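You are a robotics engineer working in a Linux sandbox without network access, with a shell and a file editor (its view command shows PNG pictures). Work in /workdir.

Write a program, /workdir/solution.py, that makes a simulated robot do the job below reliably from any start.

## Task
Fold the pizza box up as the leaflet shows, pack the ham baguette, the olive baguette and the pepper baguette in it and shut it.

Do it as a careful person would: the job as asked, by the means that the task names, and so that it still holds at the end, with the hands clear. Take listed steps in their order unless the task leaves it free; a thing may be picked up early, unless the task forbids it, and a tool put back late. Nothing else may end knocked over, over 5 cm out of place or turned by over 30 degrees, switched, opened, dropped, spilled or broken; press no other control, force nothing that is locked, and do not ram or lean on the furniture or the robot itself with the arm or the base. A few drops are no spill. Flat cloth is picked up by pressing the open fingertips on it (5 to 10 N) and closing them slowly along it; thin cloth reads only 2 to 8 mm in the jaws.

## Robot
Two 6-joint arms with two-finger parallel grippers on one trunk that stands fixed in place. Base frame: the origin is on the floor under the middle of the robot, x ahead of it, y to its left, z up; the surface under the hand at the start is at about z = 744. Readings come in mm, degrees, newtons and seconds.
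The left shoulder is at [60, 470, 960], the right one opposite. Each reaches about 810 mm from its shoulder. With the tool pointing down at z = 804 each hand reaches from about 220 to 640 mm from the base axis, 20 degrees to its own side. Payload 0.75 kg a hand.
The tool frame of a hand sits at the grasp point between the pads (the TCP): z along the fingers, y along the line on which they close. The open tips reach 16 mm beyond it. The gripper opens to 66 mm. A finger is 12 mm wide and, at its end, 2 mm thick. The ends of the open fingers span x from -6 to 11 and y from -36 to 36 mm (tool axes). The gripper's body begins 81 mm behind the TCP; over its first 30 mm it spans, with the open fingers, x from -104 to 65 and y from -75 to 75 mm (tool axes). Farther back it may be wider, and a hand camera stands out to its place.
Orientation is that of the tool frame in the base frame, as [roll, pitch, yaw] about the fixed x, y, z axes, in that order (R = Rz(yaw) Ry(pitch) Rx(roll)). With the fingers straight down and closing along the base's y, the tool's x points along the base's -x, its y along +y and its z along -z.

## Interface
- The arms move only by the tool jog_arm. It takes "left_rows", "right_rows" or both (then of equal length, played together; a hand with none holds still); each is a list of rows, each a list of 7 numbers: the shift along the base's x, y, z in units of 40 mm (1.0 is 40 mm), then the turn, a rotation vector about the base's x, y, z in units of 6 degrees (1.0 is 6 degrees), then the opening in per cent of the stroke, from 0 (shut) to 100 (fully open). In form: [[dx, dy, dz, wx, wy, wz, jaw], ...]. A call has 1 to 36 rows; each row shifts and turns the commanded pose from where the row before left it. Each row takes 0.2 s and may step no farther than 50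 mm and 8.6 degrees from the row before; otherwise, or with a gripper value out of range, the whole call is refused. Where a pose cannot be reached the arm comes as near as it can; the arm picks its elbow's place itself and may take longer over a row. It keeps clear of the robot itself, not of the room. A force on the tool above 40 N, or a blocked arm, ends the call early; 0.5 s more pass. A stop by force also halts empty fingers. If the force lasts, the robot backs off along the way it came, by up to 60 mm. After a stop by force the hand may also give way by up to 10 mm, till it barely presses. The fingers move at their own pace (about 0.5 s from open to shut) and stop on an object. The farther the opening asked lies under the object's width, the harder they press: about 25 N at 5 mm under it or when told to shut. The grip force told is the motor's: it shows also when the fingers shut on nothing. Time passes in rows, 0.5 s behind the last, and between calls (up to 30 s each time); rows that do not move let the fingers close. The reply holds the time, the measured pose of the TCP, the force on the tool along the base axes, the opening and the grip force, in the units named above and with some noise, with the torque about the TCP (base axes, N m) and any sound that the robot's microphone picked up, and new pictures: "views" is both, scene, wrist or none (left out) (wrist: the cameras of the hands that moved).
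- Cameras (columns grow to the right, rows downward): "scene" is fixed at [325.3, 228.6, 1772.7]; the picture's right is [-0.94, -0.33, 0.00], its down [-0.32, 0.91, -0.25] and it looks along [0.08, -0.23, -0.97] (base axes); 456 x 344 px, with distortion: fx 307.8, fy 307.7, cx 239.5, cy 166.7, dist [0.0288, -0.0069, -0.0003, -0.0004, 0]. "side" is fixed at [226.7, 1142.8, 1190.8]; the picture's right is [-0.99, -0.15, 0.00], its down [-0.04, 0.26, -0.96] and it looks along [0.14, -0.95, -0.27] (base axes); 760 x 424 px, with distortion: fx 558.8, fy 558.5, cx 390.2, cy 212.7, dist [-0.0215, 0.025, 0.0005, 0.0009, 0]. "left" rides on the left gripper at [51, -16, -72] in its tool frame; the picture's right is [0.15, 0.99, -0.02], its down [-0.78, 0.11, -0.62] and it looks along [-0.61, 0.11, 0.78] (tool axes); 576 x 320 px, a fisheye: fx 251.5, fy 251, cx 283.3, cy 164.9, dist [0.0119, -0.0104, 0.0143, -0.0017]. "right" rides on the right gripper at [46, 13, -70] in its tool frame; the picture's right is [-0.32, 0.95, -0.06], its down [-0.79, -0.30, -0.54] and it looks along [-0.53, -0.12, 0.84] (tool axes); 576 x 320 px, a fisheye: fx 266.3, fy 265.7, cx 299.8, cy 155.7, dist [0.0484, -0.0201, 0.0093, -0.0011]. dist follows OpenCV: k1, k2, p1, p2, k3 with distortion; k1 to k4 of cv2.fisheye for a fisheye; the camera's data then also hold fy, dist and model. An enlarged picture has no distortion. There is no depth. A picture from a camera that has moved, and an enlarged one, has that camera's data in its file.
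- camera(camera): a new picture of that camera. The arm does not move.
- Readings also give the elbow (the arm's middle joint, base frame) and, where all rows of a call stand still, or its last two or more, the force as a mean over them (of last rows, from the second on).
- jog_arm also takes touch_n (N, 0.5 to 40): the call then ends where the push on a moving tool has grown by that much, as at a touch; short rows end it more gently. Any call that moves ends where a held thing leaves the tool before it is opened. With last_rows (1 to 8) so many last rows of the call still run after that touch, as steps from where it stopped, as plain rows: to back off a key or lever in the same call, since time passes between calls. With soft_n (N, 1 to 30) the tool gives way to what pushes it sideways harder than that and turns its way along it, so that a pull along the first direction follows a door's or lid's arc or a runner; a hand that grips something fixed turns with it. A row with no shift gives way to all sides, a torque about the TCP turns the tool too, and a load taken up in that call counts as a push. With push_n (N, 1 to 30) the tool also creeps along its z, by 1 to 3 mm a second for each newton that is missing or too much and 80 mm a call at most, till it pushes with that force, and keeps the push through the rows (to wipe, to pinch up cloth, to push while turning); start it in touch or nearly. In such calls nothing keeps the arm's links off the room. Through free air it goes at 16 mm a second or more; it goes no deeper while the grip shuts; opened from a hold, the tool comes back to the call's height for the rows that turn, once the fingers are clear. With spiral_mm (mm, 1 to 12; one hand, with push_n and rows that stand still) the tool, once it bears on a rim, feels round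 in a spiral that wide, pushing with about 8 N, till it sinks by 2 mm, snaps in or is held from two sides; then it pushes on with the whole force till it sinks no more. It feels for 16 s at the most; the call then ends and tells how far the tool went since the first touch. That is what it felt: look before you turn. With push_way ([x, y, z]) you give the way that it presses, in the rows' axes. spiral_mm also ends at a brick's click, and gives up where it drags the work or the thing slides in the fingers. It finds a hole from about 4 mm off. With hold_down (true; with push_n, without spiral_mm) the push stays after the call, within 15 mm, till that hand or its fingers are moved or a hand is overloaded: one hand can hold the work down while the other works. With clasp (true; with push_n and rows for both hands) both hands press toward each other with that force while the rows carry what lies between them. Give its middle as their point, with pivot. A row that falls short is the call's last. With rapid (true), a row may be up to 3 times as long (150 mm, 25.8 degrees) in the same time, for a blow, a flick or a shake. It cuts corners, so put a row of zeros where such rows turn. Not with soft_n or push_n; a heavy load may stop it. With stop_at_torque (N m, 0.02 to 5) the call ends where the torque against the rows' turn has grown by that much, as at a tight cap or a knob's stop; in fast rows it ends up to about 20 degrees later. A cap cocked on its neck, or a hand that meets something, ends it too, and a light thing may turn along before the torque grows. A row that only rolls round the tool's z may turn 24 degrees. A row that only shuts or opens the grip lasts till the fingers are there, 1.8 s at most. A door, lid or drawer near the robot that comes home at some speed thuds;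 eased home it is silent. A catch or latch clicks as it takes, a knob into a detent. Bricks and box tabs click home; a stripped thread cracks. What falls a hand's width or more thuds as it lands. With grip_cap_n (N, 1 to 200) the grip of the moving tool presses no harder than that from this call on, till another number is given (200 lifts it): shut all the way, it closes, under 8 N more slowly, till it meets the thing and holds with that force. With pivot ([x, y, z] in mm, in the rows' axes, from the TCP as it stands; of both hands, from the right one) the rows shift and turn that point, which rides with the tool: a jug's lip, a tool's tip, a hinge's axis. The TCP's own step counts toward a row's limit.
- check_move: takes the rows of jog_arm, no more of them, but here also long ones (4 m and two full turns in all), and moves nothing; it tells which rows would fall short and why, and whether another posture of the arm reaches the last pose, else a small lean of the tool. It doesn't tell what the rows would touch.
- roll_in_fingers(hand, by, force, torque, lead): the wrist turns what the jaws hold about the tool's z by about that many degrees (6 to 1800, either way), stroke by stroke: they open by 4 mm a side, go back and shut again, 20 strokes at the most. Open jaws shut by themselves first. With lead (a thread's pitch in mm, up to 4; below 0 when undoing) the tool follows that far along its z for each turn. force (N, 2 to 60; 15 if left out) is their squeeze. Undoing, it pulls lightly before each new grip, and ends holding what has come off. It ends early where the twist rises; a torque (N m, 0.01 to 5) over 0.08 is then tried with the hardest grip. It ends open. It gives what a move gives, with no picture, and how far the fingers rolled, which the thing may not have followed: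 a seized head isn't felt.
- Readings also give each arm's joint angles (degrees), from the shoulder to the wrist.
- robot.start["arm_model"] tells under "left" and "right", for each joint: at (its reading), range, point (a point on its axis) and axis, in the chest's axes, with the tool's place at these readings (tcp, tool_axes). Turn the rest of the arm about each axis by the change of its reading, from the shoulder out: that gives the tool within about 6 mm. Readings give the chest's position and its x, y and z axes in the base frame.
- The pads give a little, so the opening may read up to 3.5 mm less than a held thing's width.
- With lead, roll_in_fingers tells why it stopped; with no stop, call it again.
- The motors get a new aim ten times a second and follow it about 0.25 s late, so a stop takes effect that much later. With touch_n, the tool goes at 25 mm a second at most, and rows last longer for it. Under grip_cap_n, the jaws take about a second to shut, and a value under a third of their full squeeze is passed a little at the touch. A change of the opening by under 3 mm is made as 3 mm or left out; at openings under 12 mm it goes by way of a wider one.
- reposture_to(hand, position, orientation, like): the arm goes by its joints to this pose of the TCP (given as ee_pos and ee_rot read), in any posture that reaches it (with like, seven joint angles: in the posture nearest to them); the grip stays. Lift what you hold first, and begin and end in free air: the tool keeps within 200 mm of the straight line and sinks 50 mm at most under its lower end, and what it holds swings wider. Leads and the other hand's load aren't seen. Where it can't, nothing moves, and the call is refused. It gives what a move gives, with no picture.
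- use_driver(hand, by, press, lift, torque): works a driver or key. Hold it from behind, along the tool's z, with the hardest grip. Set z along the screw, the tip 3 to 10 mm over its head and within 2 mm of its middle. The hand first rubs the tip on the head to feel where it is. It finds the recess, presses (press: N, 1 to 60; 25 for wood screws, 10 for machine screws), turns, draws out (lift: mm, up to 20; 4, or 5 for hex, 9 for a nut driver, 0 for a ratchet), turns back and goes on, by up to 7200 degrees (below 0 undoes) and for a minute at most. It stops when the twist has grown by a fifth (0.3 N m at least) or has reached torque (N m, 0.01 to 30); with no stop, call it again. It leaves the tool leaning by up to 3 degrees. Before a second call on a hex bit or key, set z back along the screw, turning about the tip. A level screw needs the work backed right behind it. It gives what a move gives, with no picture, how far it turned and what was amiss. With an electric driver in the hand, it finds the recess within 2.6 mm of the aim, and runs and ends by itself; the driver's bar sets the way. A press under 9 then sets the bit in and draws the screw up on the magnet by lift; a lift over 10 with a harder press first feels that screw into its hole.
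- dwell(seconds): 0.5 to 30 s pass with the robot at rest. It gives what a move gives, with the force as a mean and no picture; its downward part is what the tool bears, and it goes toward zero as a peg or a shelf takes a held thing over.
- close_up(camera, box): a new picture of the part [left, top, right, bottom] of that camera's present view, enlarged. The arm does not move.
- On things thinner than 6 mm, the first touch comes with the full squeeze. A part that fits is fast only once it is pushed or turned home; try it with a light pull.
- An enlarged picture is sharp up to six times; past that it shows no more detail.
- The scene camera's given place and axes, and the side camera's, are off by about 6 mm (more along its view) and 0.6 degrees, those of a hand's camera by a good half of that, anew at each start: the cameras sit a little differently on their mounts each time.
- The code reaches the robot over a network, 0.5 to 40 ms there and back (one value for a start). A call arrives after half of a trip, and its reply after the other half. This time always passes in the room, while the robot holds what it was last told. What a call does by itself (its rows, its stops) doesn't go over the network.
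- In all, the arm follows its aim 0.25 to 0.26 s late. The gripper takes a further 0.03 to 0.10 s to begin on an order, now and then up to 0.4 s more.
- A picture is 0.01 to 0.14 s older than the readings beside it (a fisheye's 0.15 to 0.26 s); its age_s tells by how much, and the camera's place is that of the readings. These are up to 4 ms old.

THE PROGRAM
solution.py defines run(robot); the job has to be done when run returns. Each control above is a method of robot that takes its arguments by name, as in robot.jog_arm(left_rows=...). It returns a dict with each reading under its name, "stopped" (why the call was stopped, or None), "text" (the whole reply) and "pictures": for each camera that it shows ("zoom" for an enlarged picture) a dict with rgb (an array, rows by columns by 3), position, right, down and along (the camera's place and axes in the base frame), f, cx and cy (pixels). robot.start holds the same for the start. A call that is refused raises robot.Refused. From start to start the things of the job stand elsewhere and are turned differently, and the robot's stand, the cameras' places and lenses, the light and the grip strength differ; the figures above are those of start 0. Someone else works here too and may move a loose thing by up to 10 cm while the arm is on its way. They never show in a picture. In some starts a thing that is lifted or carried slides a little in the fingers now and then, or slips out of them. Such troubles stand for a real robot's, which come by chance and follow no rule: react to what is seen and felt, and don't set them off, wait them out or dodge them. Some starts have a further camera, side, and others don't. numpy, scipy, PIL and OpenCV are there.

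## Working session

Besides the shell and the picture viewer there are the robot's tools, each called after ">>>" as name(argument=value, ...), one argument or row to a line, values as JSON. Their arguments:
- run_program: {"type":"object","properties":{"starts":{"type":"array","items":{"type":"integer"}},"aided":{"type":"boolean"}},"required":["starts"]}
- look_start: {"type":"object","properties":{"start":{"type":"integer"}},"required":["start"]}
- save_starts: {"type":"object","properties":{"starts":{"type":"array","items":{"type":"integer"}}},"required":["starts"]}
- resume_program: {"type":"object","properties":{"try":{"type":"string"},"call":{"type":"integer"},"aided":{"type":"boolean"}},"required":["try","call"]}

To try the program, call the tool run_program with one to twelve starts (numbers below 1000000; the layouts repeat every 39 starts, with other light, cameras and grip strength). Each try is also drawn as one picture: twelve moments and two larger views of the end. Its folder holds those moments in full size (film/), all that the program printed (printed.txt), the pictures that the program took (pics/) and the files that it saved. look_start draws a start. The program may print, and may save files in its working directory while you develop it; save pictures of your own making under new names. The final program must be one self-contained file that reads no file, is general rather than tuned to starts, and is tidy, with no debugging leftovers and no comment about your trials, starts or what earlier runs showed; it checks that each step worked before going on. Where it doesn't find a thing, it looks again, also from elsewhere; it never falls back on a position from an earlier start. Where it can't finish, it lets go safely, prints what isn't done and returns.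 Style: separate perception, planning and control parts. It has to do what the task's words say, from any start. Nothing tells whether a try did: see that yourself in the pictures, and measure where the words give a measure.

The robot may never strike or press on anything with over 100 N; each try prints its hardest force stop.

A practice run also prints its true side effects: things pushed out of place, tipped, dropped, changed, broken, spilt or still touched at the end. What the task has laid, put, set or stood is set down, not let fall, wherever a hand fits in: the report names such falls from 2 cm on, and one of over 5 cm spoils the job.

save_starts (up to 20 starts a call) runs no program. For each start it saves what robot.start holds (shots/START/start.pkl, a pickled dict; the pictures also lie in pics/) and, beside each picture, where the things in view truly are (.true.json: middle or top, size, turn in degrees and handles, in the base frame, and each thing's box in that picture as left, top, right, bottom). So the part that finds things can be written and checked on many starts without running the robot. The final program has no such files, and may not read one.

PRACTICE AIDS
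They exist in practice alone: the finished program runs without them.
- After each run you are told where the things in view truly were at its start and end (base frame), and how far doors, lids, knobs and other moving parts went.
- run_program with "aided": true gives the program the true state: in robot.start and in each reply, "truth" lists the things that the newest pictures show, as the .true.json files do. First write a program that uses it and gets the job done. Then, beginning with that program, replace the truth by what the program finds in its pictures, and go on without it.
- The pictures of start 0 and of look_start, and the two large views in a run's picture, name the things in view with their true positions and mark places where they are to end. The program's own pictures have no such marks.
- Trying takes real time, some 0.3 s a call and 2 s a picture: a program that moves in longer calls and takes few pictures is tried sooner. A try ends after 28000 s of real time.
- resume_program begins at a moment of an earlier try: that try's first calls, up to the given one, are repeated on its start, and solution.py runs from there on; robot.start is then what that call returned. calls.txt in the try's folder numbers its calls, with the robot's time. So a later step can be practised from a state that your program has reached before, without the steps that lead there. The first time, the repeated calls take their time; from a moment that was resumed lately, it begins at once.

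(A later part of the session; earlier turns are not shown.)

View /tmp/m0.png

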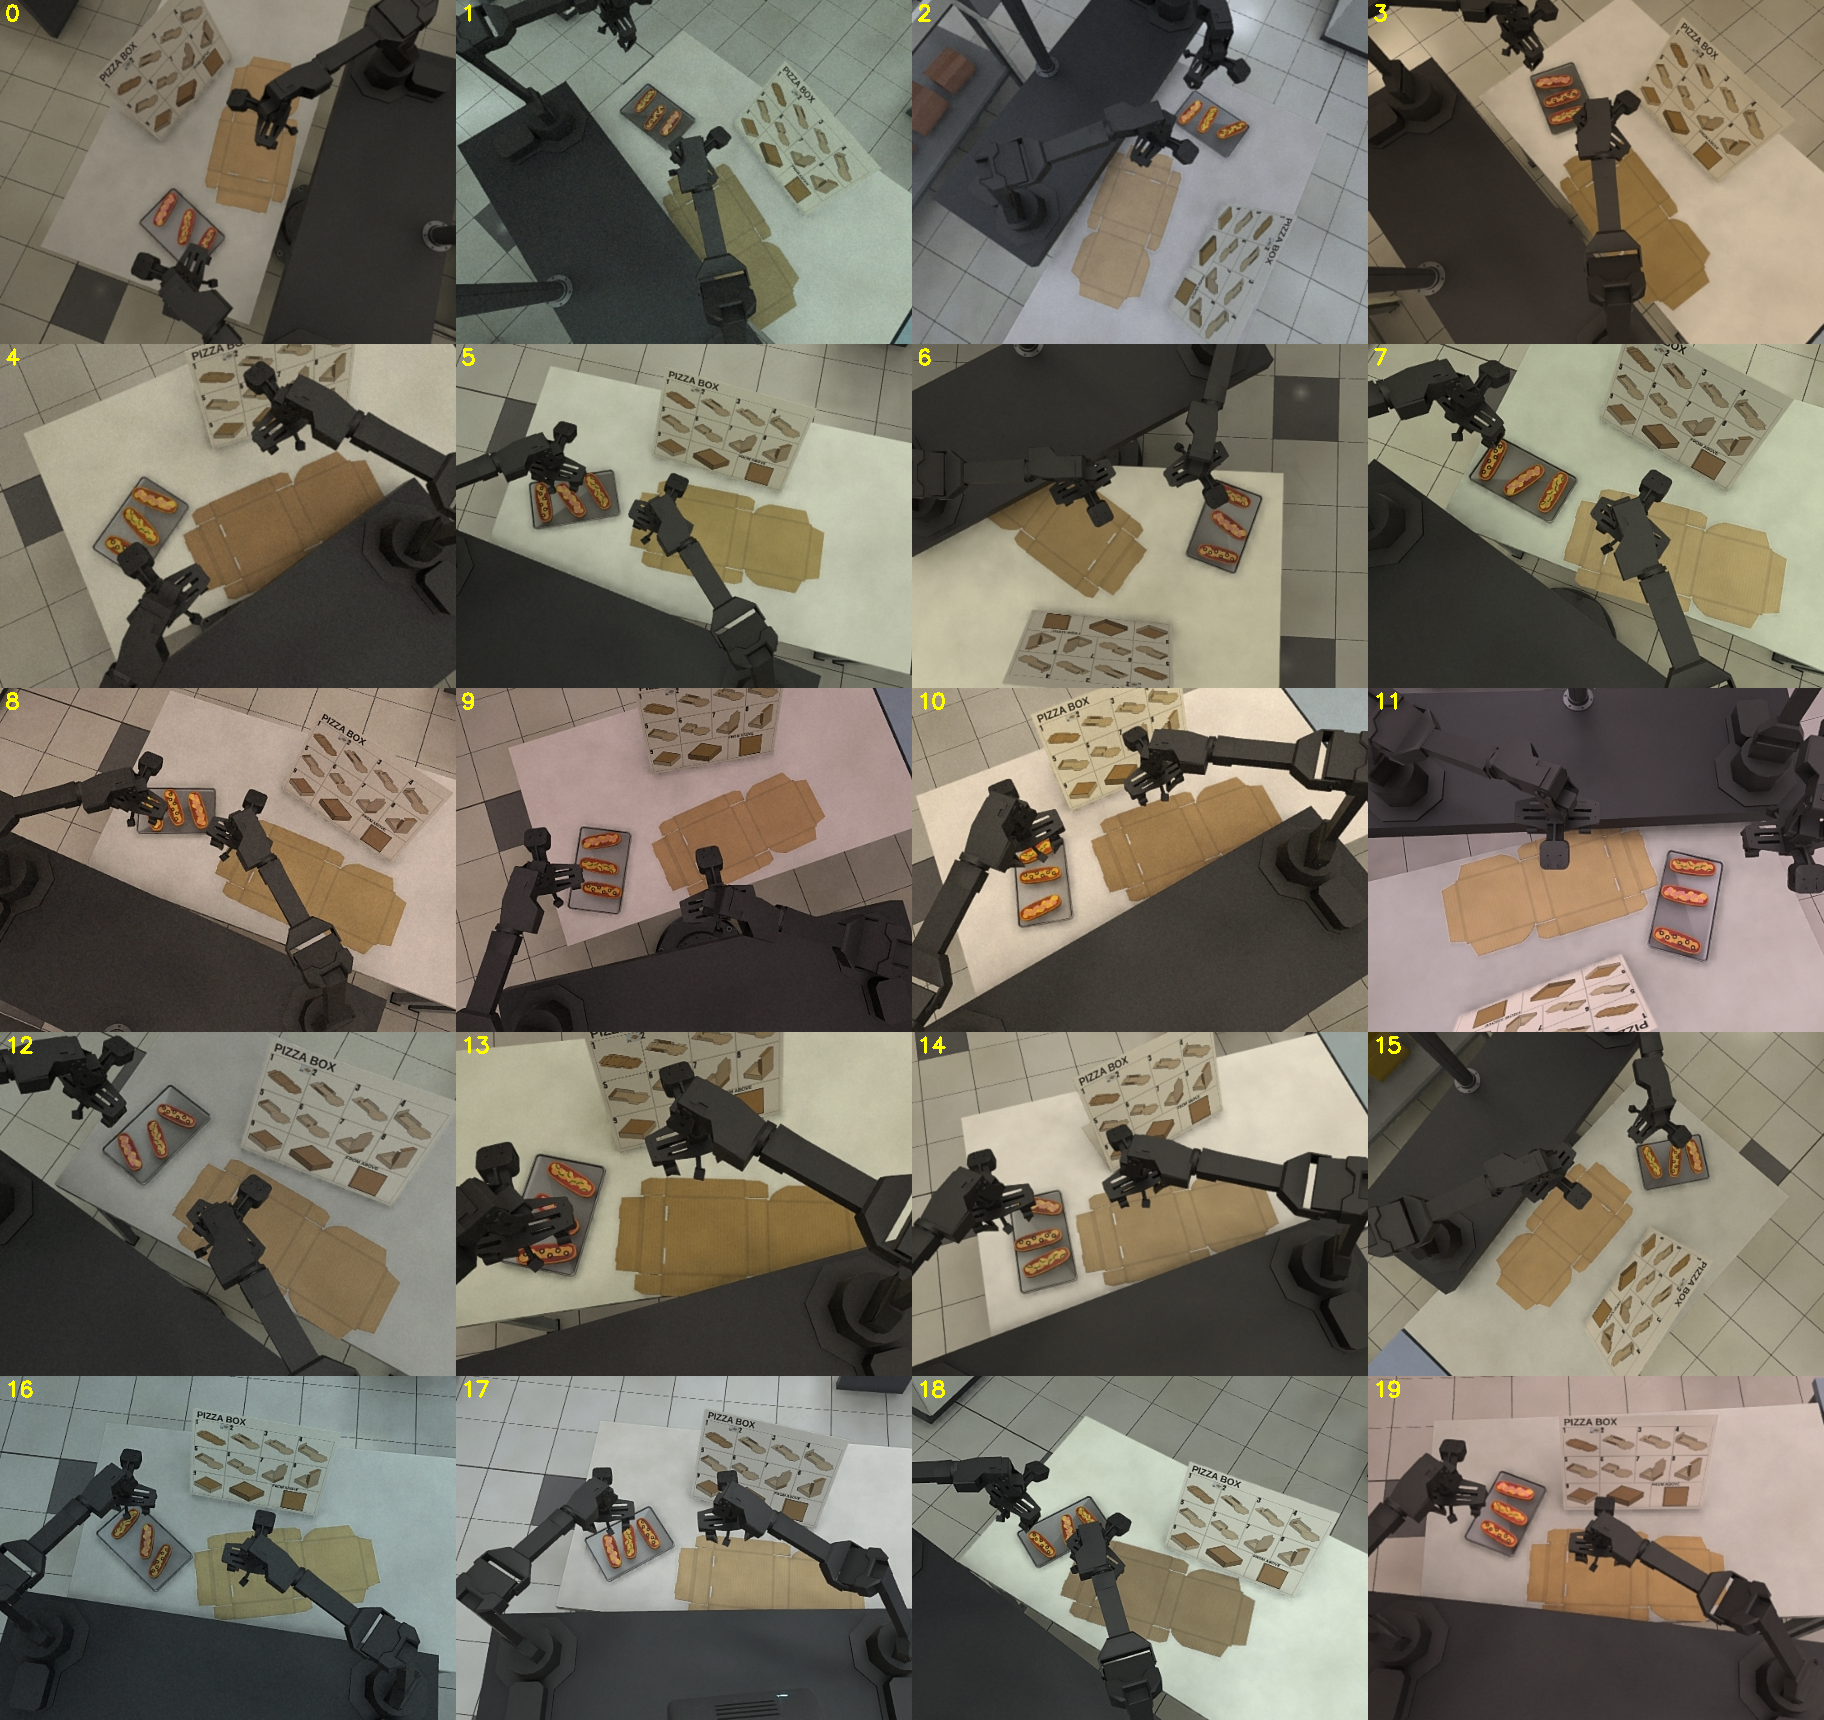

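View /tmp/m1.png

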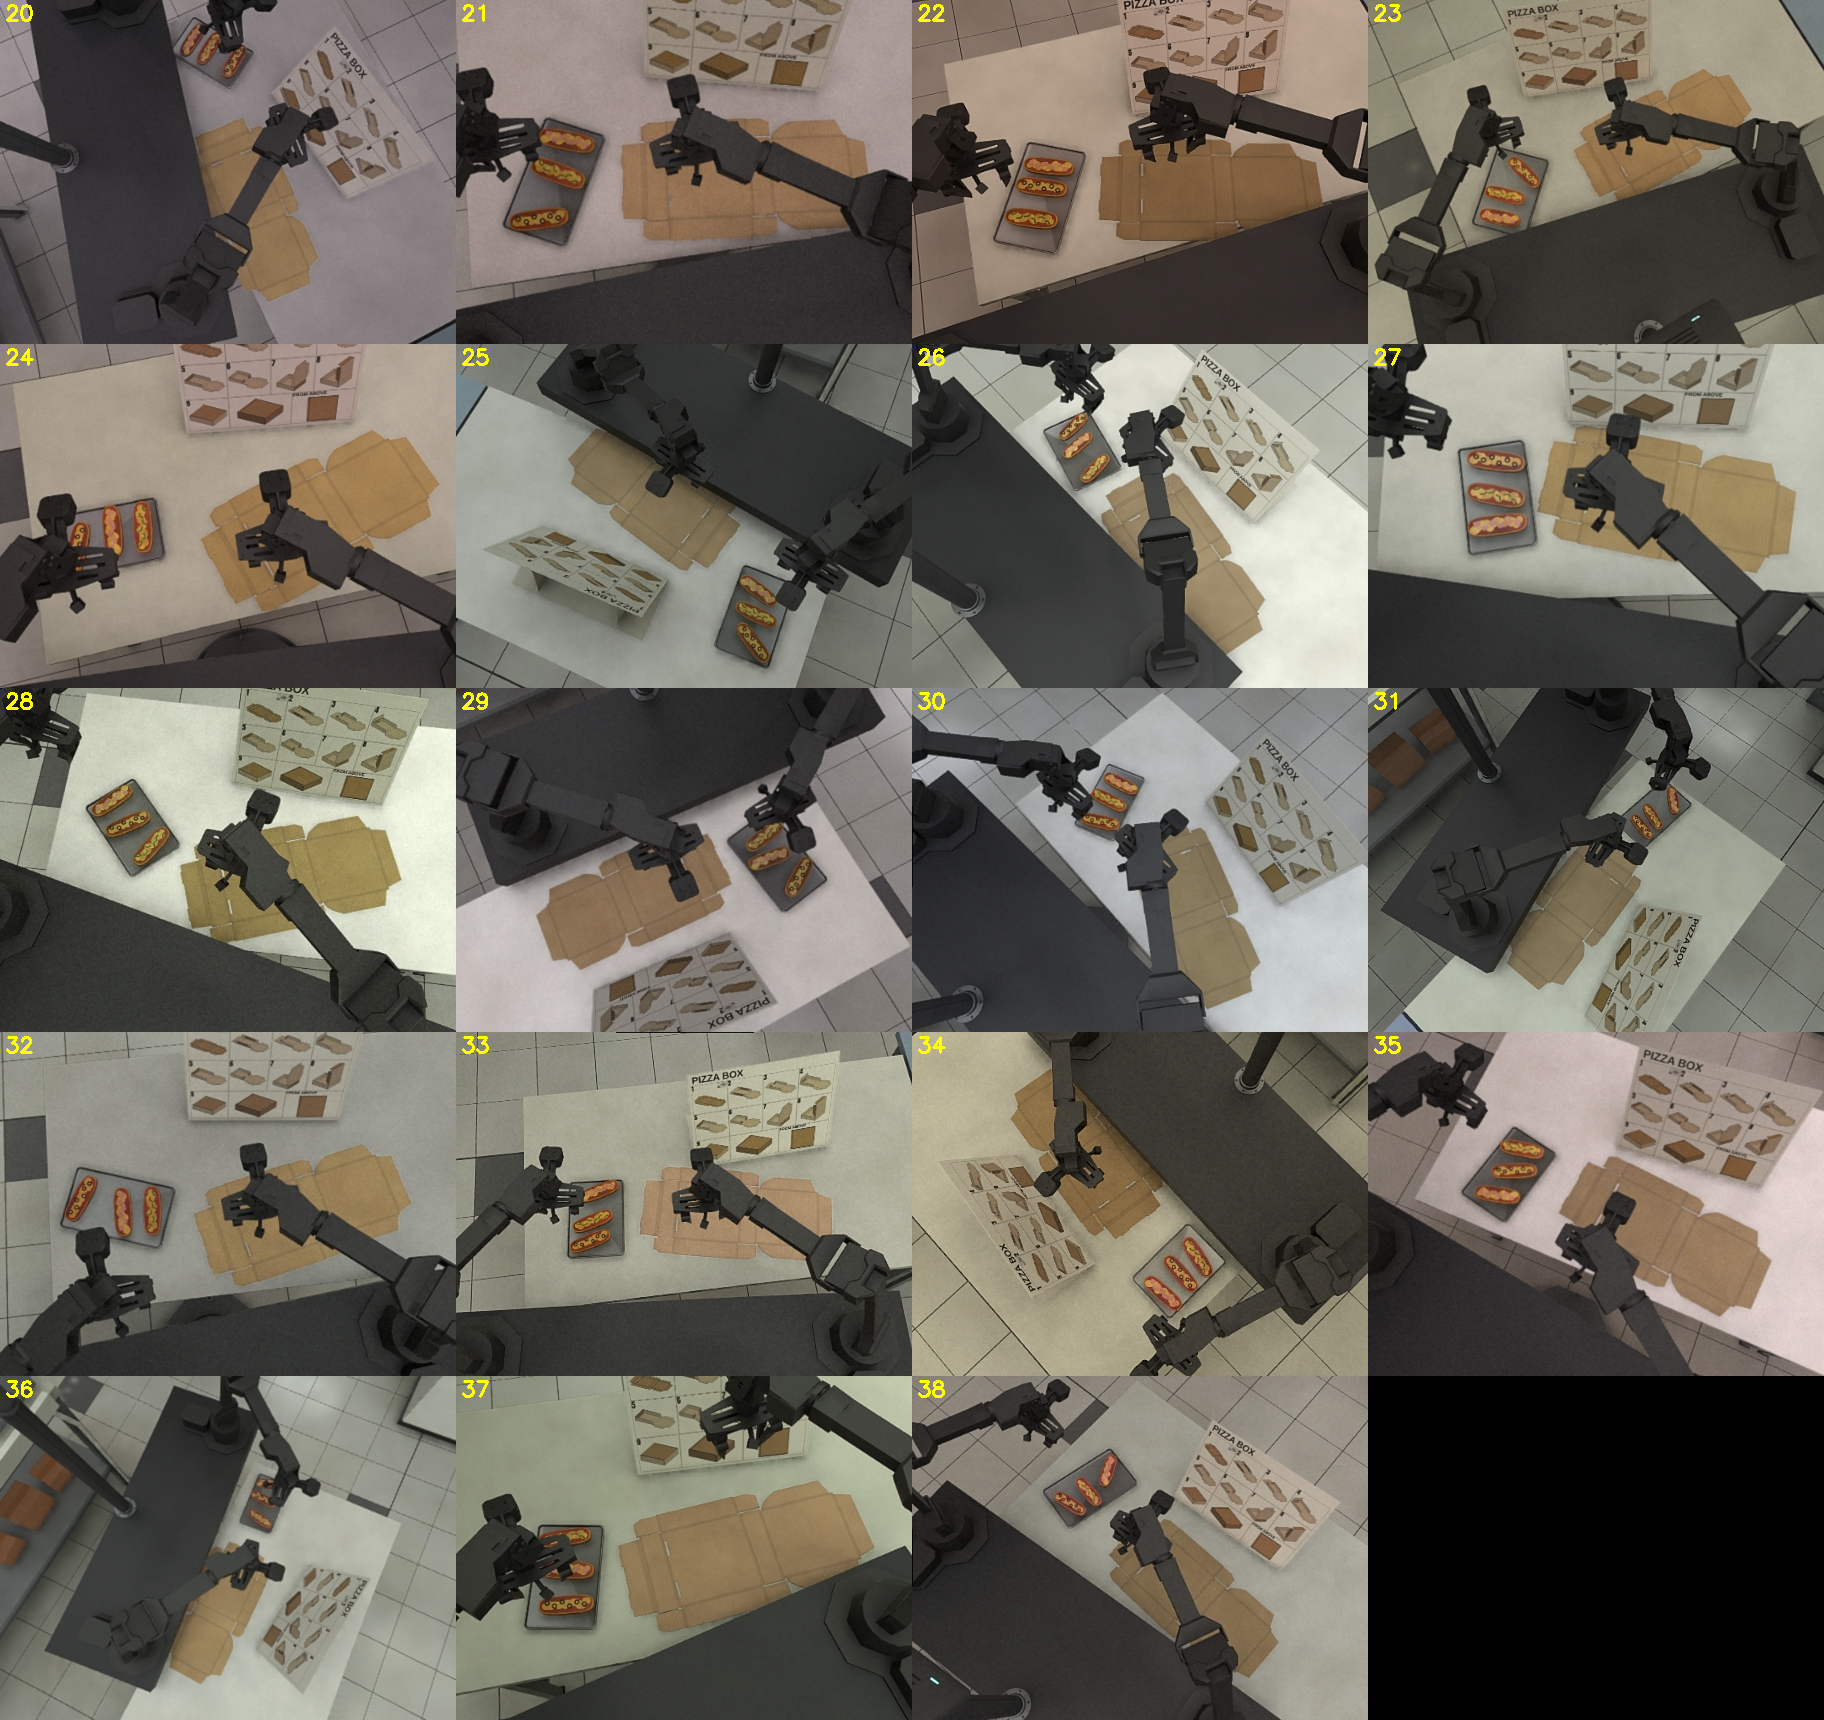

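```bash
cd /workdir; cat > solution.py <<'E'
import numpy as np
def run(robot):
    print(robot.start.get('truth'))
    r=robot.jog_arm(right_rows=[[-0.3,-1,0.1,0,0,0,100]]*14)
    print(r['text'])
    r=robot.camera(camera='scene')
    print(r['text'])
    for box in ([230,0,456,180],[260,10,360,85],[330,35,440,118],[240,55,340,130],[310,85,420,168],[235,85,335,160],[165,110,415,320],[165,120,290,230],[270,180,410,310]):
        r=robot.close_up(camera='scene',box=box)
    print(r['text'],{k:(v if k!='rgb' else v.shape) for k,v in r['pictures']['zoom'].items()})
E
```

```text
(no output)
```

>>> run_program(
  starts=[12],
  aided=true,
)

```text
start 12: the program ran to its end; ended at 4 s after 11 calls; force stops 0; side effects: none; picture: runs/003_start12/film.png
truly, at the start (base frame, mm): pizza box middle [404.0, -52.0, 733.0], turned -177.0 degrees; ham baguette middle [377.0, 336.0, 745.0], turned 61.0 degrees; pizza box inside top [404.0, -53.0, 734.0], turned -177.0 degrees; olive baguette middle [536.0, 302.0, 745.0], turned -81.0 degrees; pepper baguette middle [449.0, 300.0, 745.0], turned -126.0 degrees; pizza box right side middle [289.0, -58.0, 733.0], turned to 0.0 degrees (shut 90.0, open 0.0); pizza box right front ear middle [281.0, 64.0, 733.0], turned to -0.0 degrees (shut 90.0, open 0.0); pizza box right back ear middle [296.0, -178.0, 733.0], turned to 0.0 degrees (shut 90.0, open 0.0); baking tray middle [466.0, 314.0, 737.0], turned 85.0 degrees; pizza box front wall middle [397.0, 69.0, 733.0], turned to -0.0 degrees (shut 90.0, open 0.0); pizza box back wall middle [411.0, -172.0, 733.0], turned to -0.0 degrees (shut 90.0, open 0.0); pizza box wall top middle [395.0, 96.0, 733.0], turned to -0.0 degrees (shut 90.0,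 open 0.0); pizza box inner wall middle [394.0, 123.0, 733.0], turned to 0.0 degrees (shut 90.0, open 0.0); pizza box left side middle [519.0, -45.0, 733.0], turned to 0.0 degrees (shut 90.0, open 0.0); pizza box right lid wing middle [313.0, -297.0, 733.0], turned to 0.0 degrees (shut 90.0, open 0.0); pizza box left front ear middle [512.0, 78.0, 733.0], turned to -0.0 degrees (shut 90.0, open 0.0)
truly, at the end (base frame, mm): pizza box middle [404.0, -52.0, 733.0], turned -177.0 degrees; ham baguette middle [377.0, 336.0, 745.0], turned 61.0 degrees; pizza box inside top [404.0, -53.0, 734.0], turned -177.0 degrees; olive baguette middle [536.0, 302.0, 745.0], turned -81.0 degrees; pepper baguette middle [449.0, 300.0, 745.0], turned -126.0 degrees; baking tray middle [466.0, 314.0, 737.0], turned 85.0 degrees; pizza box inner wall middle [394.0, 123.0, 733.0], turned to 0.0 degrees (shut 90.0, open 0.0); pizza box wall top middle [395.0, 96.0, 733.0], turned to -0.0 degrees (shut 90.0, open 0.0); pizza box front wall middle [397.0, 69.0, 733.0], turned to -0.0 degrees (shut 90.0, open 0.0); pizza box right front ear middle [281.0, 64.0, 733.0], turned to -0.0 degrees (shut 90.0, open 0.0); pizza box left front ear middle [512.0, 78.0, 733.0], turned to -0.0 degrees (shut 90.0, open 0.0)
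truly, parts that move: pizza box right side turns from 90 (shut) to 0 (open) degrees: 0 at the start, 0 to 0 on the way, 0 at the end; pizza box right front ear turns from 90 (shut) to 0 (open) degrees: -0 at the start, -0 to -0 on the way, -0 at the end; pizza box right back ear turns from 90 (shut) to 0 (open) degrees: 0 at the start, 0 to 0 on the way, 0 at the end; pizza box front wall turns from 90 (shut) to 0 (open) degrees: -0 at the start, -0 to -0 on the way, -0 at the end; pizza box back wall turns from 90 (shut) to 0 (open) degrees: -0 at the start, -0 to -0 on the way, -0 at the end; pizza box wall top turns from 90 (shut) to 0 (open) degrees: -0 at the start, -0 to -0 on the way, -0 at the end; pizza box inner wall turns from 90 (shut) to 0 (open) degrees: 0 at the start, 0 to 0 on the way, 0 at the end; pizza box left side turns from 90 (shut) to 0 (open) degrees: 0 at the start, 0 to 0 on the way, 0 at the end
, 'tilt': 0, 'foot_top_z': [731.0, 742.0]}, {'name': 'pizza box front wall', 'centre': [397.0, 69.0, 733.0], 'moves': 'turns', 'axis': [1.0, 0.06, 0.0], 'pivot': [398.0, 45.0, 733.0], 'now': -0.0, 'shut_open': [90.0, 0.0]}, {'name': 'pizza box back wall', 'centre': [411.0, -172.0, 733.0], 'moves': 'turns', 'axis': [-1.0, -0.06, 0.0], 'pivot': [410.0, -148.0, 733.0], 'now': -0.0, 'shut_open': [90.0, 0.0]}, {'name': 'pizza box wall top', 'centre': [395.0, 96.0, 733.0], 'moves': 'turns', 'axis': [1.0, 0.06, 0.0], 'pivot': [395.0, 93.0, 733.0], 'now': -0.0, 'shut_open': [90.0, 0.0]}, {'name': 'pizza box inner wall', 'centre': [394.0, 123.0, 733.0], 'handles': [[393.0, 139.0, 733.0]], 'moves': 'turns', 'axis': [1.0, 0.06, 0.0], 'pivot': [395.0, 100.0, 733.0], 'now': 0.0, 'shut_open': [90.0, 0.0]}, {'name': 'pizza box left side', 'centre': [519.0, -45.0,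 733.0], 'moves': 'turns', 'axis': [0.06, -1.0, 0.0], 'pivot': [495.0, -46.0, 733.0], 'now': 0.0, 'shut_open': [90.0, 0.0]}, {'name': 'pizza box right lid wing', 'centre': [313.0, -297.0, 733.0], 'handles': [[300.0, -309.0, 733.0]], 'moves': 'turns', 'axis': [-0.06, 1.0, 0.0], 'pivot': [331.0, -293.0, 733.0], 'now': 0.0, 'shut_open': [90.0, 0.0]}, {'name': 'pizza box left front ear', 'centre': [512.0, 78.0, 733.0], 'handles': [[501.0, 100.0, 733.0]], 'moves': 'turns', 'axis': [1.0, 0.06, 0.0], 'pivot': [514.0, 48.0, 733.0], 'now': -0.0, 'shut_open': [90.0, 0.0]}]
time: 3.4
left_ee_pos: [350.9, 330.7, 978.5]
left_ee_rot: [179.8, -0.6, 179.9]
left_contact_force: [2.5, -1.7, 1.6]
left_wrist_torque: [0.16, 0.18, 0.01]
left_grip_width: 66.0
left_gripper_force: 0.1
left_joint angles: [25.6, -4.2, 0.0, 110.8, 0.0, 74.1, 25.4]
left_elbow: [94.1, 453.9, 1264.0]
right_ee_pos: [116.6, -604.9, 1021.8]
right_ee_rot: [178.9, -0.2, -179.7]
right_contact_force: [-2.4, 6.9, -4.8]
right_wrist_torque: [0.29, 0.12, -0.03]
right_grip_width: 66.0
right_gripper_force: 0.1
right_joint angles: [-67.5, -40.6, 0.0, 131.5, 0.2, 90.1, -67.8]
right_elbow: [2.8, -331.2, 1226.8]
right joints allow a turn about the tool's z of: [240.0, -100.0]
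chest position: [-0.1, -0.1, 960.0]
chest axes: [[1.0, 0.0, 0.0], [0.0, 1.0, 0.0], [0.0, 0.0, 1.0]]
taken
2.68 times; it has an f, cx and cy of its own {'position': array([ 128.3, -146.1, 1759.8]), 'right': array([ 0.5835, -0.8121,  0.    ]), 'down': array([-0.7705, -0.5535, -0.3162]), 'along': array([ 0.2568,  0.1845, -0.9487]), 'f': 1121.9, 'cx': -90.9, 'cy': -17.0, 'age_s': 0.022, 'rgb': (347, 456, 3)}
```

```bash
cd /workdir; ls -R runs/003_start12; cat runs/003_start12/calls.txt; cat > mont.py <<'E'
import sys,cv2,numpy as np
def mont(files,out,cols=3,w=600):
    ims=[]
    for f in files:
        im=cv2.imread(f) if isinstance(f,str) else f
        im=cv2.resize(im,(w,int(im.shape[0]*w/im.shape[1])),interpolation=cv2.INTER_CUBIC if w>im.shape[1] else cv2.INTER_AREA)
        if isinstance(f,str): cv2.putText(im,f.split('/')[-1],(4,14),0,0.45,(0,255,255),1)
        ims.append(im)
    h=max(i.shape[0] for i in ims)
    ims=[np.pad(i,((0,h-i.shape[0]),(0,0),(0,0))) for i in ims]
    while len(ims)%cols: ims.append(ims[0]*0)
    cv2.imwrite(out,np.vstack([np.hstack(ims[r:r+cols]) for r in range(0,len(ims),cols)]))
if __name__=='__main__':
    mont(sys.argv[4:],sys.argv[1],int(sys.argv[2]),int(sys.argv[3]))
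E
python3 mont.py /tmp/m.png 3 660 runs/003_start12/pics/*zoom*.png
```

```text
runs/003_start12:
calls.txt
film
film.png
pics
printed.txt
solution.py

runs/003_start12/film:
00_0s.png
01_0s.png
02_0s.png
03_3s.png
04_3s.png
05_3s.png
06_3s.png
07_3s.png
08_3s.png
09_4s.png
10_4s.png
11_4s.png

runs/003_start12/pics:
000_left.json
000_left.png
000_right.json
000_right.png
000_scene.json
000_scene.png
000_side.json
000_side.png
002_scene.json
002_scene.png
003_zoom.json
003_zoom.png
004_zoom.json
004_zoom.png
005_zoom.json
005_zoom.png
006_zoom.json
006_zoom.png
007_zoom.json
007_zoom.png
008_zoom.json
008_zoom.png
009_zoom.json
009_zoom.png
010_zoom.json
010_zoom.png
011_zoom.json
011_zoom.png
1 3.4 s jog_arm
2 3.4 s camera
3 3.4 s close_up
4 3.5 s close_up
5 3.5 s close_up
6 3.6 s close_up
7 3.6 s close_up
8 3.6 s close_up
9 3.7 s close_up
10 3.7 s close_up
11 3.8 s close_up
```

View /tmp/m.png

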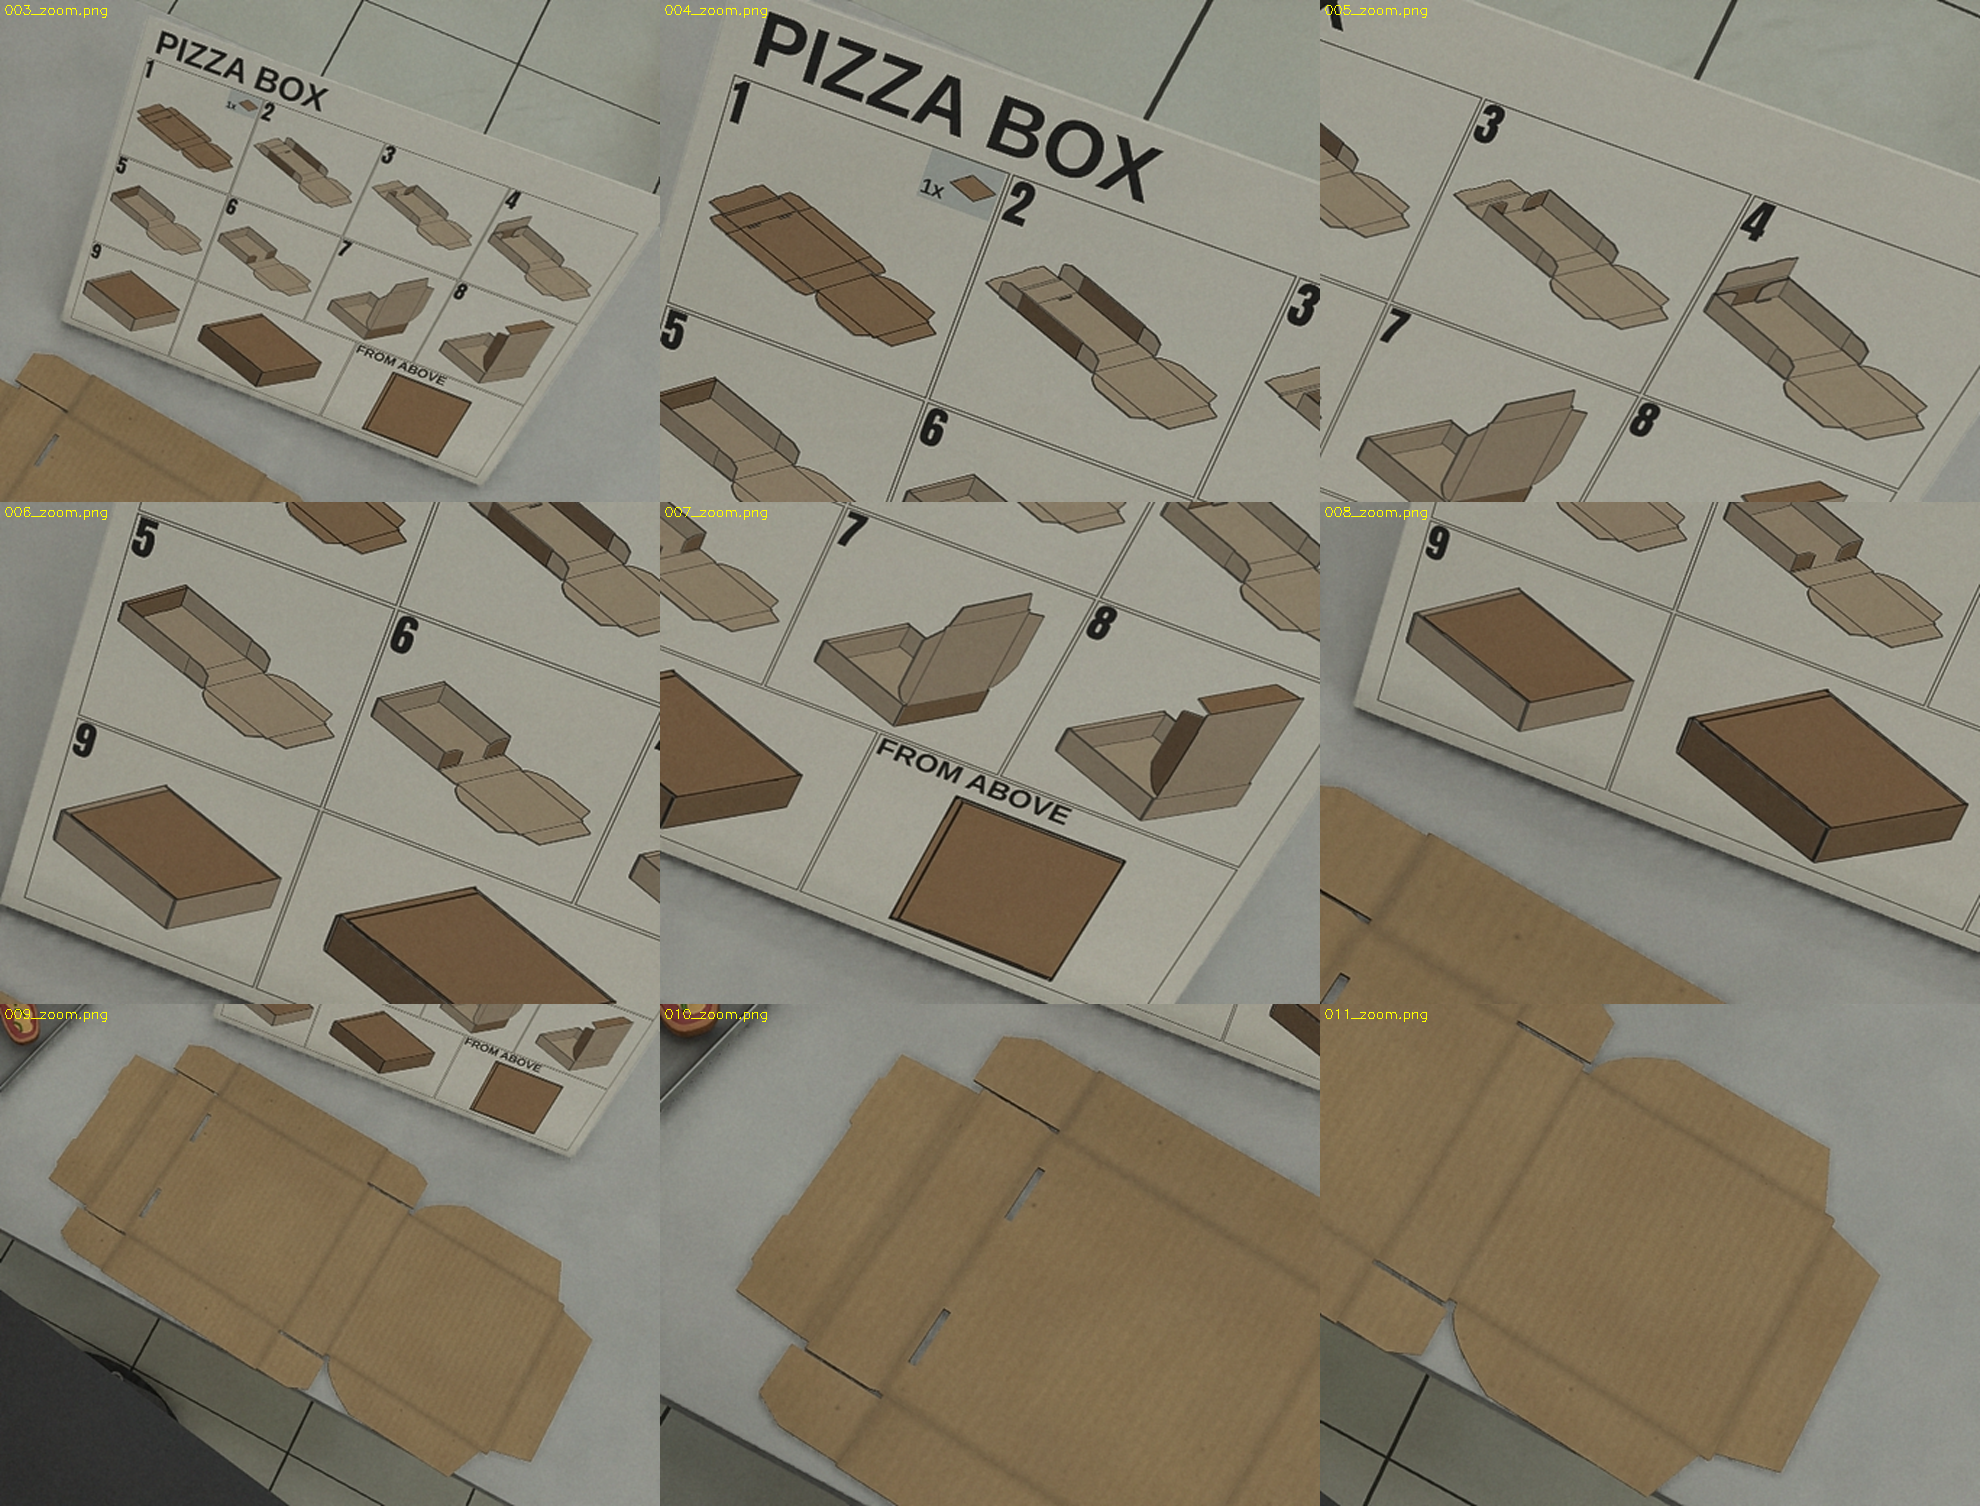

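```bash
cd /workdir; cat > /tmp/a.py <<'E'
import pickle,json,numpy as np,cv2,os
from collections import defaultdict
A=defaultdict(list)
for i in range(39):
    s=pickle.load(open(f'shots/{i}/start.pkl','rb'))
    names={}
    for c in s['pictures']:
        for t in json.load(open(f'shots/{i}/pics/000_{c}.true.json'))['things']:
            t.pop('box',0); names[t['name']]=t
    b=names['pizza box']
    mid=[np.array(names[n][k]) for n in names for k in('centre','pivot') if k in names[n] and 'pizza' in n and 'left' not in n and 'right' not in n]
    mid=np.array(mid)[:,:2]; u,sv,vt=np.linalg.svd(mid-mid.mean(0)); ey=vt[0]*np.sign(vt[0][1]); ex=np.array([ey[1],-ey[0]])
    o=np.array(b['centre'])
    for n,t in names.items():
        if 'pizza' in n:
            for k in ('centre','pivot','handles','top'):
                if k in t:
                    p=np.array(t[k]).reshape(-1)[:3]-o; A[n,k].append([p[:2]@ex,p[:2]@ey,p[2]])
            if 'shut_open' in t: A[n,'so'].append(t['shut_open']+[t['now']])
    if 'leaflet' in names: print(i,names['leaflet'])
    print(i,{c:(p['rgb'].shape[:2],p['f'],p['model'][0]) for c,p in s['pictures'].items()},s['pictures']['side']['position'],s['chest position'],s['arm_model']['left']['point'][1]) if i<8 else 0
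for k in sorted(A): print(k,np.round(np.mean(A[k],0),1),np.round(np.std(A[k],0),1),len(A[k]))
E
python3 /tmp/a.py
```

```text
0 {'scene': ((344, 456), 307.8, 'r'), 'right': ((320, 576), 266.3, 'f'), 'left': ((320, 576), 251.5, 'f'), 'side': ((424, 760), 558.8, 'r')} [ 226.7 1142.8 1190.8] [0.0, -0.0, 960.1] [60.0, 470.0, 0.0]
1 {'scene': ((344, 456), 314.2, 'r'), 'right': ((320, 576), 264.3, 'f'), 'left': ((320, 576), 262.0, 'f'), 'side': ((424, 760), 570.0, 'r')} [ 124.3  891.8 1118. ] [0.0, 0.1, 959.9] [60.0, 470.0, 0.0]
2 {'scene': ((344, 456), 293.8, 'r'), 'right': ((320, 576), 277.7, 'f'), 'left': ((320, 576), 259.9, 'f'), 'side': ((424, 760), 575.7, 'r')} [   42.9 -1341.6  1348.4] [-0.1, 0.1, 959.9] [60.0, 470.0, 0.0]
3 {'scene': ((344, 456), 326.9, 'r'), 'right': ((320, 576), 269.2, 'f'), 'left': ((320, 576), 269.6, 'f'), 'side': ((424, 760), 480.3, 'r')} [ 212.2 -925.9 1249. ] [0.1, -0.0, 959.9] [60.0, 470.0, 0.0]
4 {'name': 'leaflet', 'centre': [602.0, -463.0, 875.0], 'size': [420.0, 193.0, 265.0], 'yaw': -108.0, 'tilt': 0, 'foot_top_z': [742.0, 1008.0]}
4 {'scene': ((344, 456), 370.8, 'r'), 'right': ((320, 576), 264.3, 'f'), 'left': ((320, 576), 271.6, 'f'), 'side': ((424, 760), 564.4, 'r')} [ 140.3  672.6 1076.7] [0.1, 0.1, 960.1] [60.0, 470.0, 0.0]
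5 {'scene': ((344, 456), 482.2, 'r'), 'right': ((320, 576), 284.6, 'f'), 'left': ((320, 576), 278.8, 'f'), 'side': ((424, 760), 581.5, 'r')} [   58.6 -1305.1  1214.5] [0.1, 0.0, 960.1] [60.0, 470.0, 0.0]
6 {'scene': ((344, 456), 477.4, 'r'), 'right': ((320, 576), 265.9, 'f'), 'left': ((320, 576), 267.7, 'f'), 'side': ((424, 760), 563.1, 'r')} [ 399.2  853.2 1253.6] [0.1, -0.2, 960.0] [60.0, 470.0, 0.0]
7 {'scene': ((344, 456), 402.8, 'r'), 'right': ((320, 576), 274.5, 'f'), 'left': ((320, 576), 283.6, 'f'), 'side': ((424, 760), 541.3, 'r')} [  64.1 -808.7 1223.6] [0.1, 0.1, 960.1] [60.0, 470.0, 0.0]
10 {'name': 'leaflet', 'centre': [627.0, -237.0, 876.0], 'size': [420.0, 193.0, 265.0], 'yaw': -95.0, 'tilt': 0, 'foot_top_z': [743.0, 1009.0]}
20 {'name': 'leaflet', 'centre': [623.0, -76.0, 872.0], 'size': [420.0, 193.0, 265.0], 'yaw': -70.0, 'tilt': 0, 'foot_top_z': [740.0, 1005.0]}
26 {'name': 'leaflet', 'centre': [627.0, -153.0, 878.0], 'size': [420.0, 193.0, 265.0], 'yaw': -92.0, 'tilt': 0, 'foot_top_z': [745.0, 1011.0]}
34 {'name': 'leaflet', 'centre': [571.0, -124.0, 882.0], 'size': [420.0, 193.0, 265.0], 'yaw': -95.0, 'tilt': 0, 'foot_top_z': [749.0, 1015.0]}
36 {'name': 'leaflet', 'centre': [635.0, -170.0, 874.0], 'size': [420.0, 193.0, 265.0], 'yaw': -104.0, 'tilt': 0, 'foot_top_z': [742.0, 1007.0]}
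37 {'name': 'leaflet', 'centre': [641.0, -391.0, 879.0], 'size': [420.0, 193.0, 265.0], 'yaw': -106.0, 'tilt': 0, 'foot_top_z': [746.0, 1011.0]}
('pizza box', 'centre') [0. 0. 0.] [0. 0. 0.] 39
('pizza box back wall', 'centre') [ 1.000e-01 -1.208e+02  0.000e+00] [0.4 0.3 0. ] 39
('pizza box back wall', 'pivot') [  0.  -96.7   0. ] [0.3 0.4 0. ] 39
('pizza box back wall', 'so') [90.  0.  0.] [0. 0. 0.] 39
('pizza box front wall', 'centre') [  0.  120.8   0. ] [0.4 0.4 0. ] 39
('pizza box front wall', 'pivot') [ 0.1 96.5  0. ] [0.4 0.4 0. ] 39
('pizza box front wall', 'so') [90.  0.  0.] [0. 0. 0.] 39
('pizza box inner wall', 'centre') [1.00e-01 1.75e+02 0.00e+00] [0.3 0.4 0. ] 39
('pizza box inner wall', 'handles') [  0.  190.7   0. ] [0.3 0.4 0. ] 39
('pizza box inner wall', 'pivot') [  0.  151.4   0. ] [0.4 0.4 0. ] 39
('pizza box inner wall', 'so') [90.  0.  0.] [0. 0. 0.] 39
('pizza box inside', 'top') [ 0.1 -1.8  1.6] [0.4 0.4 0.5] 39
('pizza box left back ear', 'centre') [ 115.5 -120.2    0. ] [0.4 0.5 0. ] 34
('pizza box left back ear', 'handles') [ 105.8 -140.7    0. ] [0.4 0.4 0. ] 34
('pizza box left back ear', 'pivot') [116.3 -93.3   0. ] [0.4 0.4 0. ] 34
('pizza box left back ear', 'so') [90.  0.  0.] [0. 0. 0.] 34
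('pizza box left front ear', 'centre') [115.5 122.4   0. ] [0.4 0.5 0. ] 38
('pizza box left front ear', 'handles') [105.7 145.2   0. ] [0.4 0.4 0. ] 38
('pizza box left front ear', 'pivot') [116.3  93.1   0. ] [0.4 0.4 0. ] 38
('pizza box left front ear', 'so') [90.  0.  0.] [0. 0. 0.] 38
('pizza box left lid wing', 'centre') [ 106.1 -239.6    0. ] [0.2 0.7 0. ] 2
('pizza box left lid wing', 'handles') [ 119.2 -250.5    0. ] [0.1 0.3 0. ] 2
('pizza box left lid wing', 'pivot') [  87.2 -236.4    0. ] [0.4 0.8 0. ] 2
('pizza box left lid wing', 'so') [90.  0.  0.] [0. 0. 0.] 2
('pizza box left side', 'centre') [ 1.156e+02 -1.000e-01  0.000e+00] [0.4 0.4 0. ] 38
('pizza box left side', 'pivot') [91.5 -0.1  0. ] [0.4 0.4 0. ] 38
('pizza box left side', 'so') [90.  0.  0.] [0. 0. 0.] 38
('pizza box lid', 'centre') [ 1.000e-01 -2.367e+02  0.000e+00] [0.5 0.4 0. ] 4
('pizza box lid', 'pivot') [   0.2 -145.1    0. ] [0.3 0.2 0. ] 4
('pizza box lid', 'so') [90.  0.  0.] [0. 0. 0.] 4
('pizza box right back ear', 'centre') [-115.5 -120.2    0. ] [0.4 0.4 0. ] 32
('pizza box right back ear', 'handles') [-111.2 -140.8    0. ] [0.4 0.4 0. ] 32
('pizza box right back ear', 'pivot') [-116.2  -93.3    0. ] [0.4 0.4 0. ] 32
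('pizza box right back ear', 'so') [90.  0.  0.] [0. 0. 0.] 32
('pizza box right front ear', 'centre') [-115.5  122.3    0. ] [0.4 0.4 0. ] 39
('pizza box right front ear', 'handles') [-111.2  145.1    0. ] [0.4 0.4 0. ] 39
('pizza box right front ear', 'pivot') [-116.2   93.1    0. ] [0.4 0.5 0. ] 39
('pizza box right front ear', 'so') [90.  0.  0.] [0. 0. 0.] 39
('pizza box right lid wing', 'centre') [-105.9 -239.5    0. ] [0.3 0.2 0. ] 4
('pizza box right lid wing', 'handles') [-119.2 -250.4    0. ] [0.3 0.3 0. ] 4
('pizza box right lid wing', 'pivot') [ -87.2 -236.3    0. ] [0.1 0.4 0. ] 4
('pizza box right lid wing', 'so') [90.  0.  0.] [0. 0. 0.] 4
('pizza box right side', 'centre') [-115.6   -0.     0. ] [0.4 0.4 0. ] 37
('pizza box right side', 'pivot') [-91.4  -0.1   0. ] [0.4 0.4 0. ] 37
('pizza box right side', 'so') [90.  0.  0.] [0. 0. 0.] 37
('pizza box wall top', 'centre') [  0.  148.1   0. ] [0.4 0.4 0. ] 39
('pizza box wall top', 'pivot') [ -0.  144.5   0. ] [0.4 0.3 0. ] 39
('pizza box wall top', 'so') [90.  0.  0.] [0. 0. 0.] 39
```

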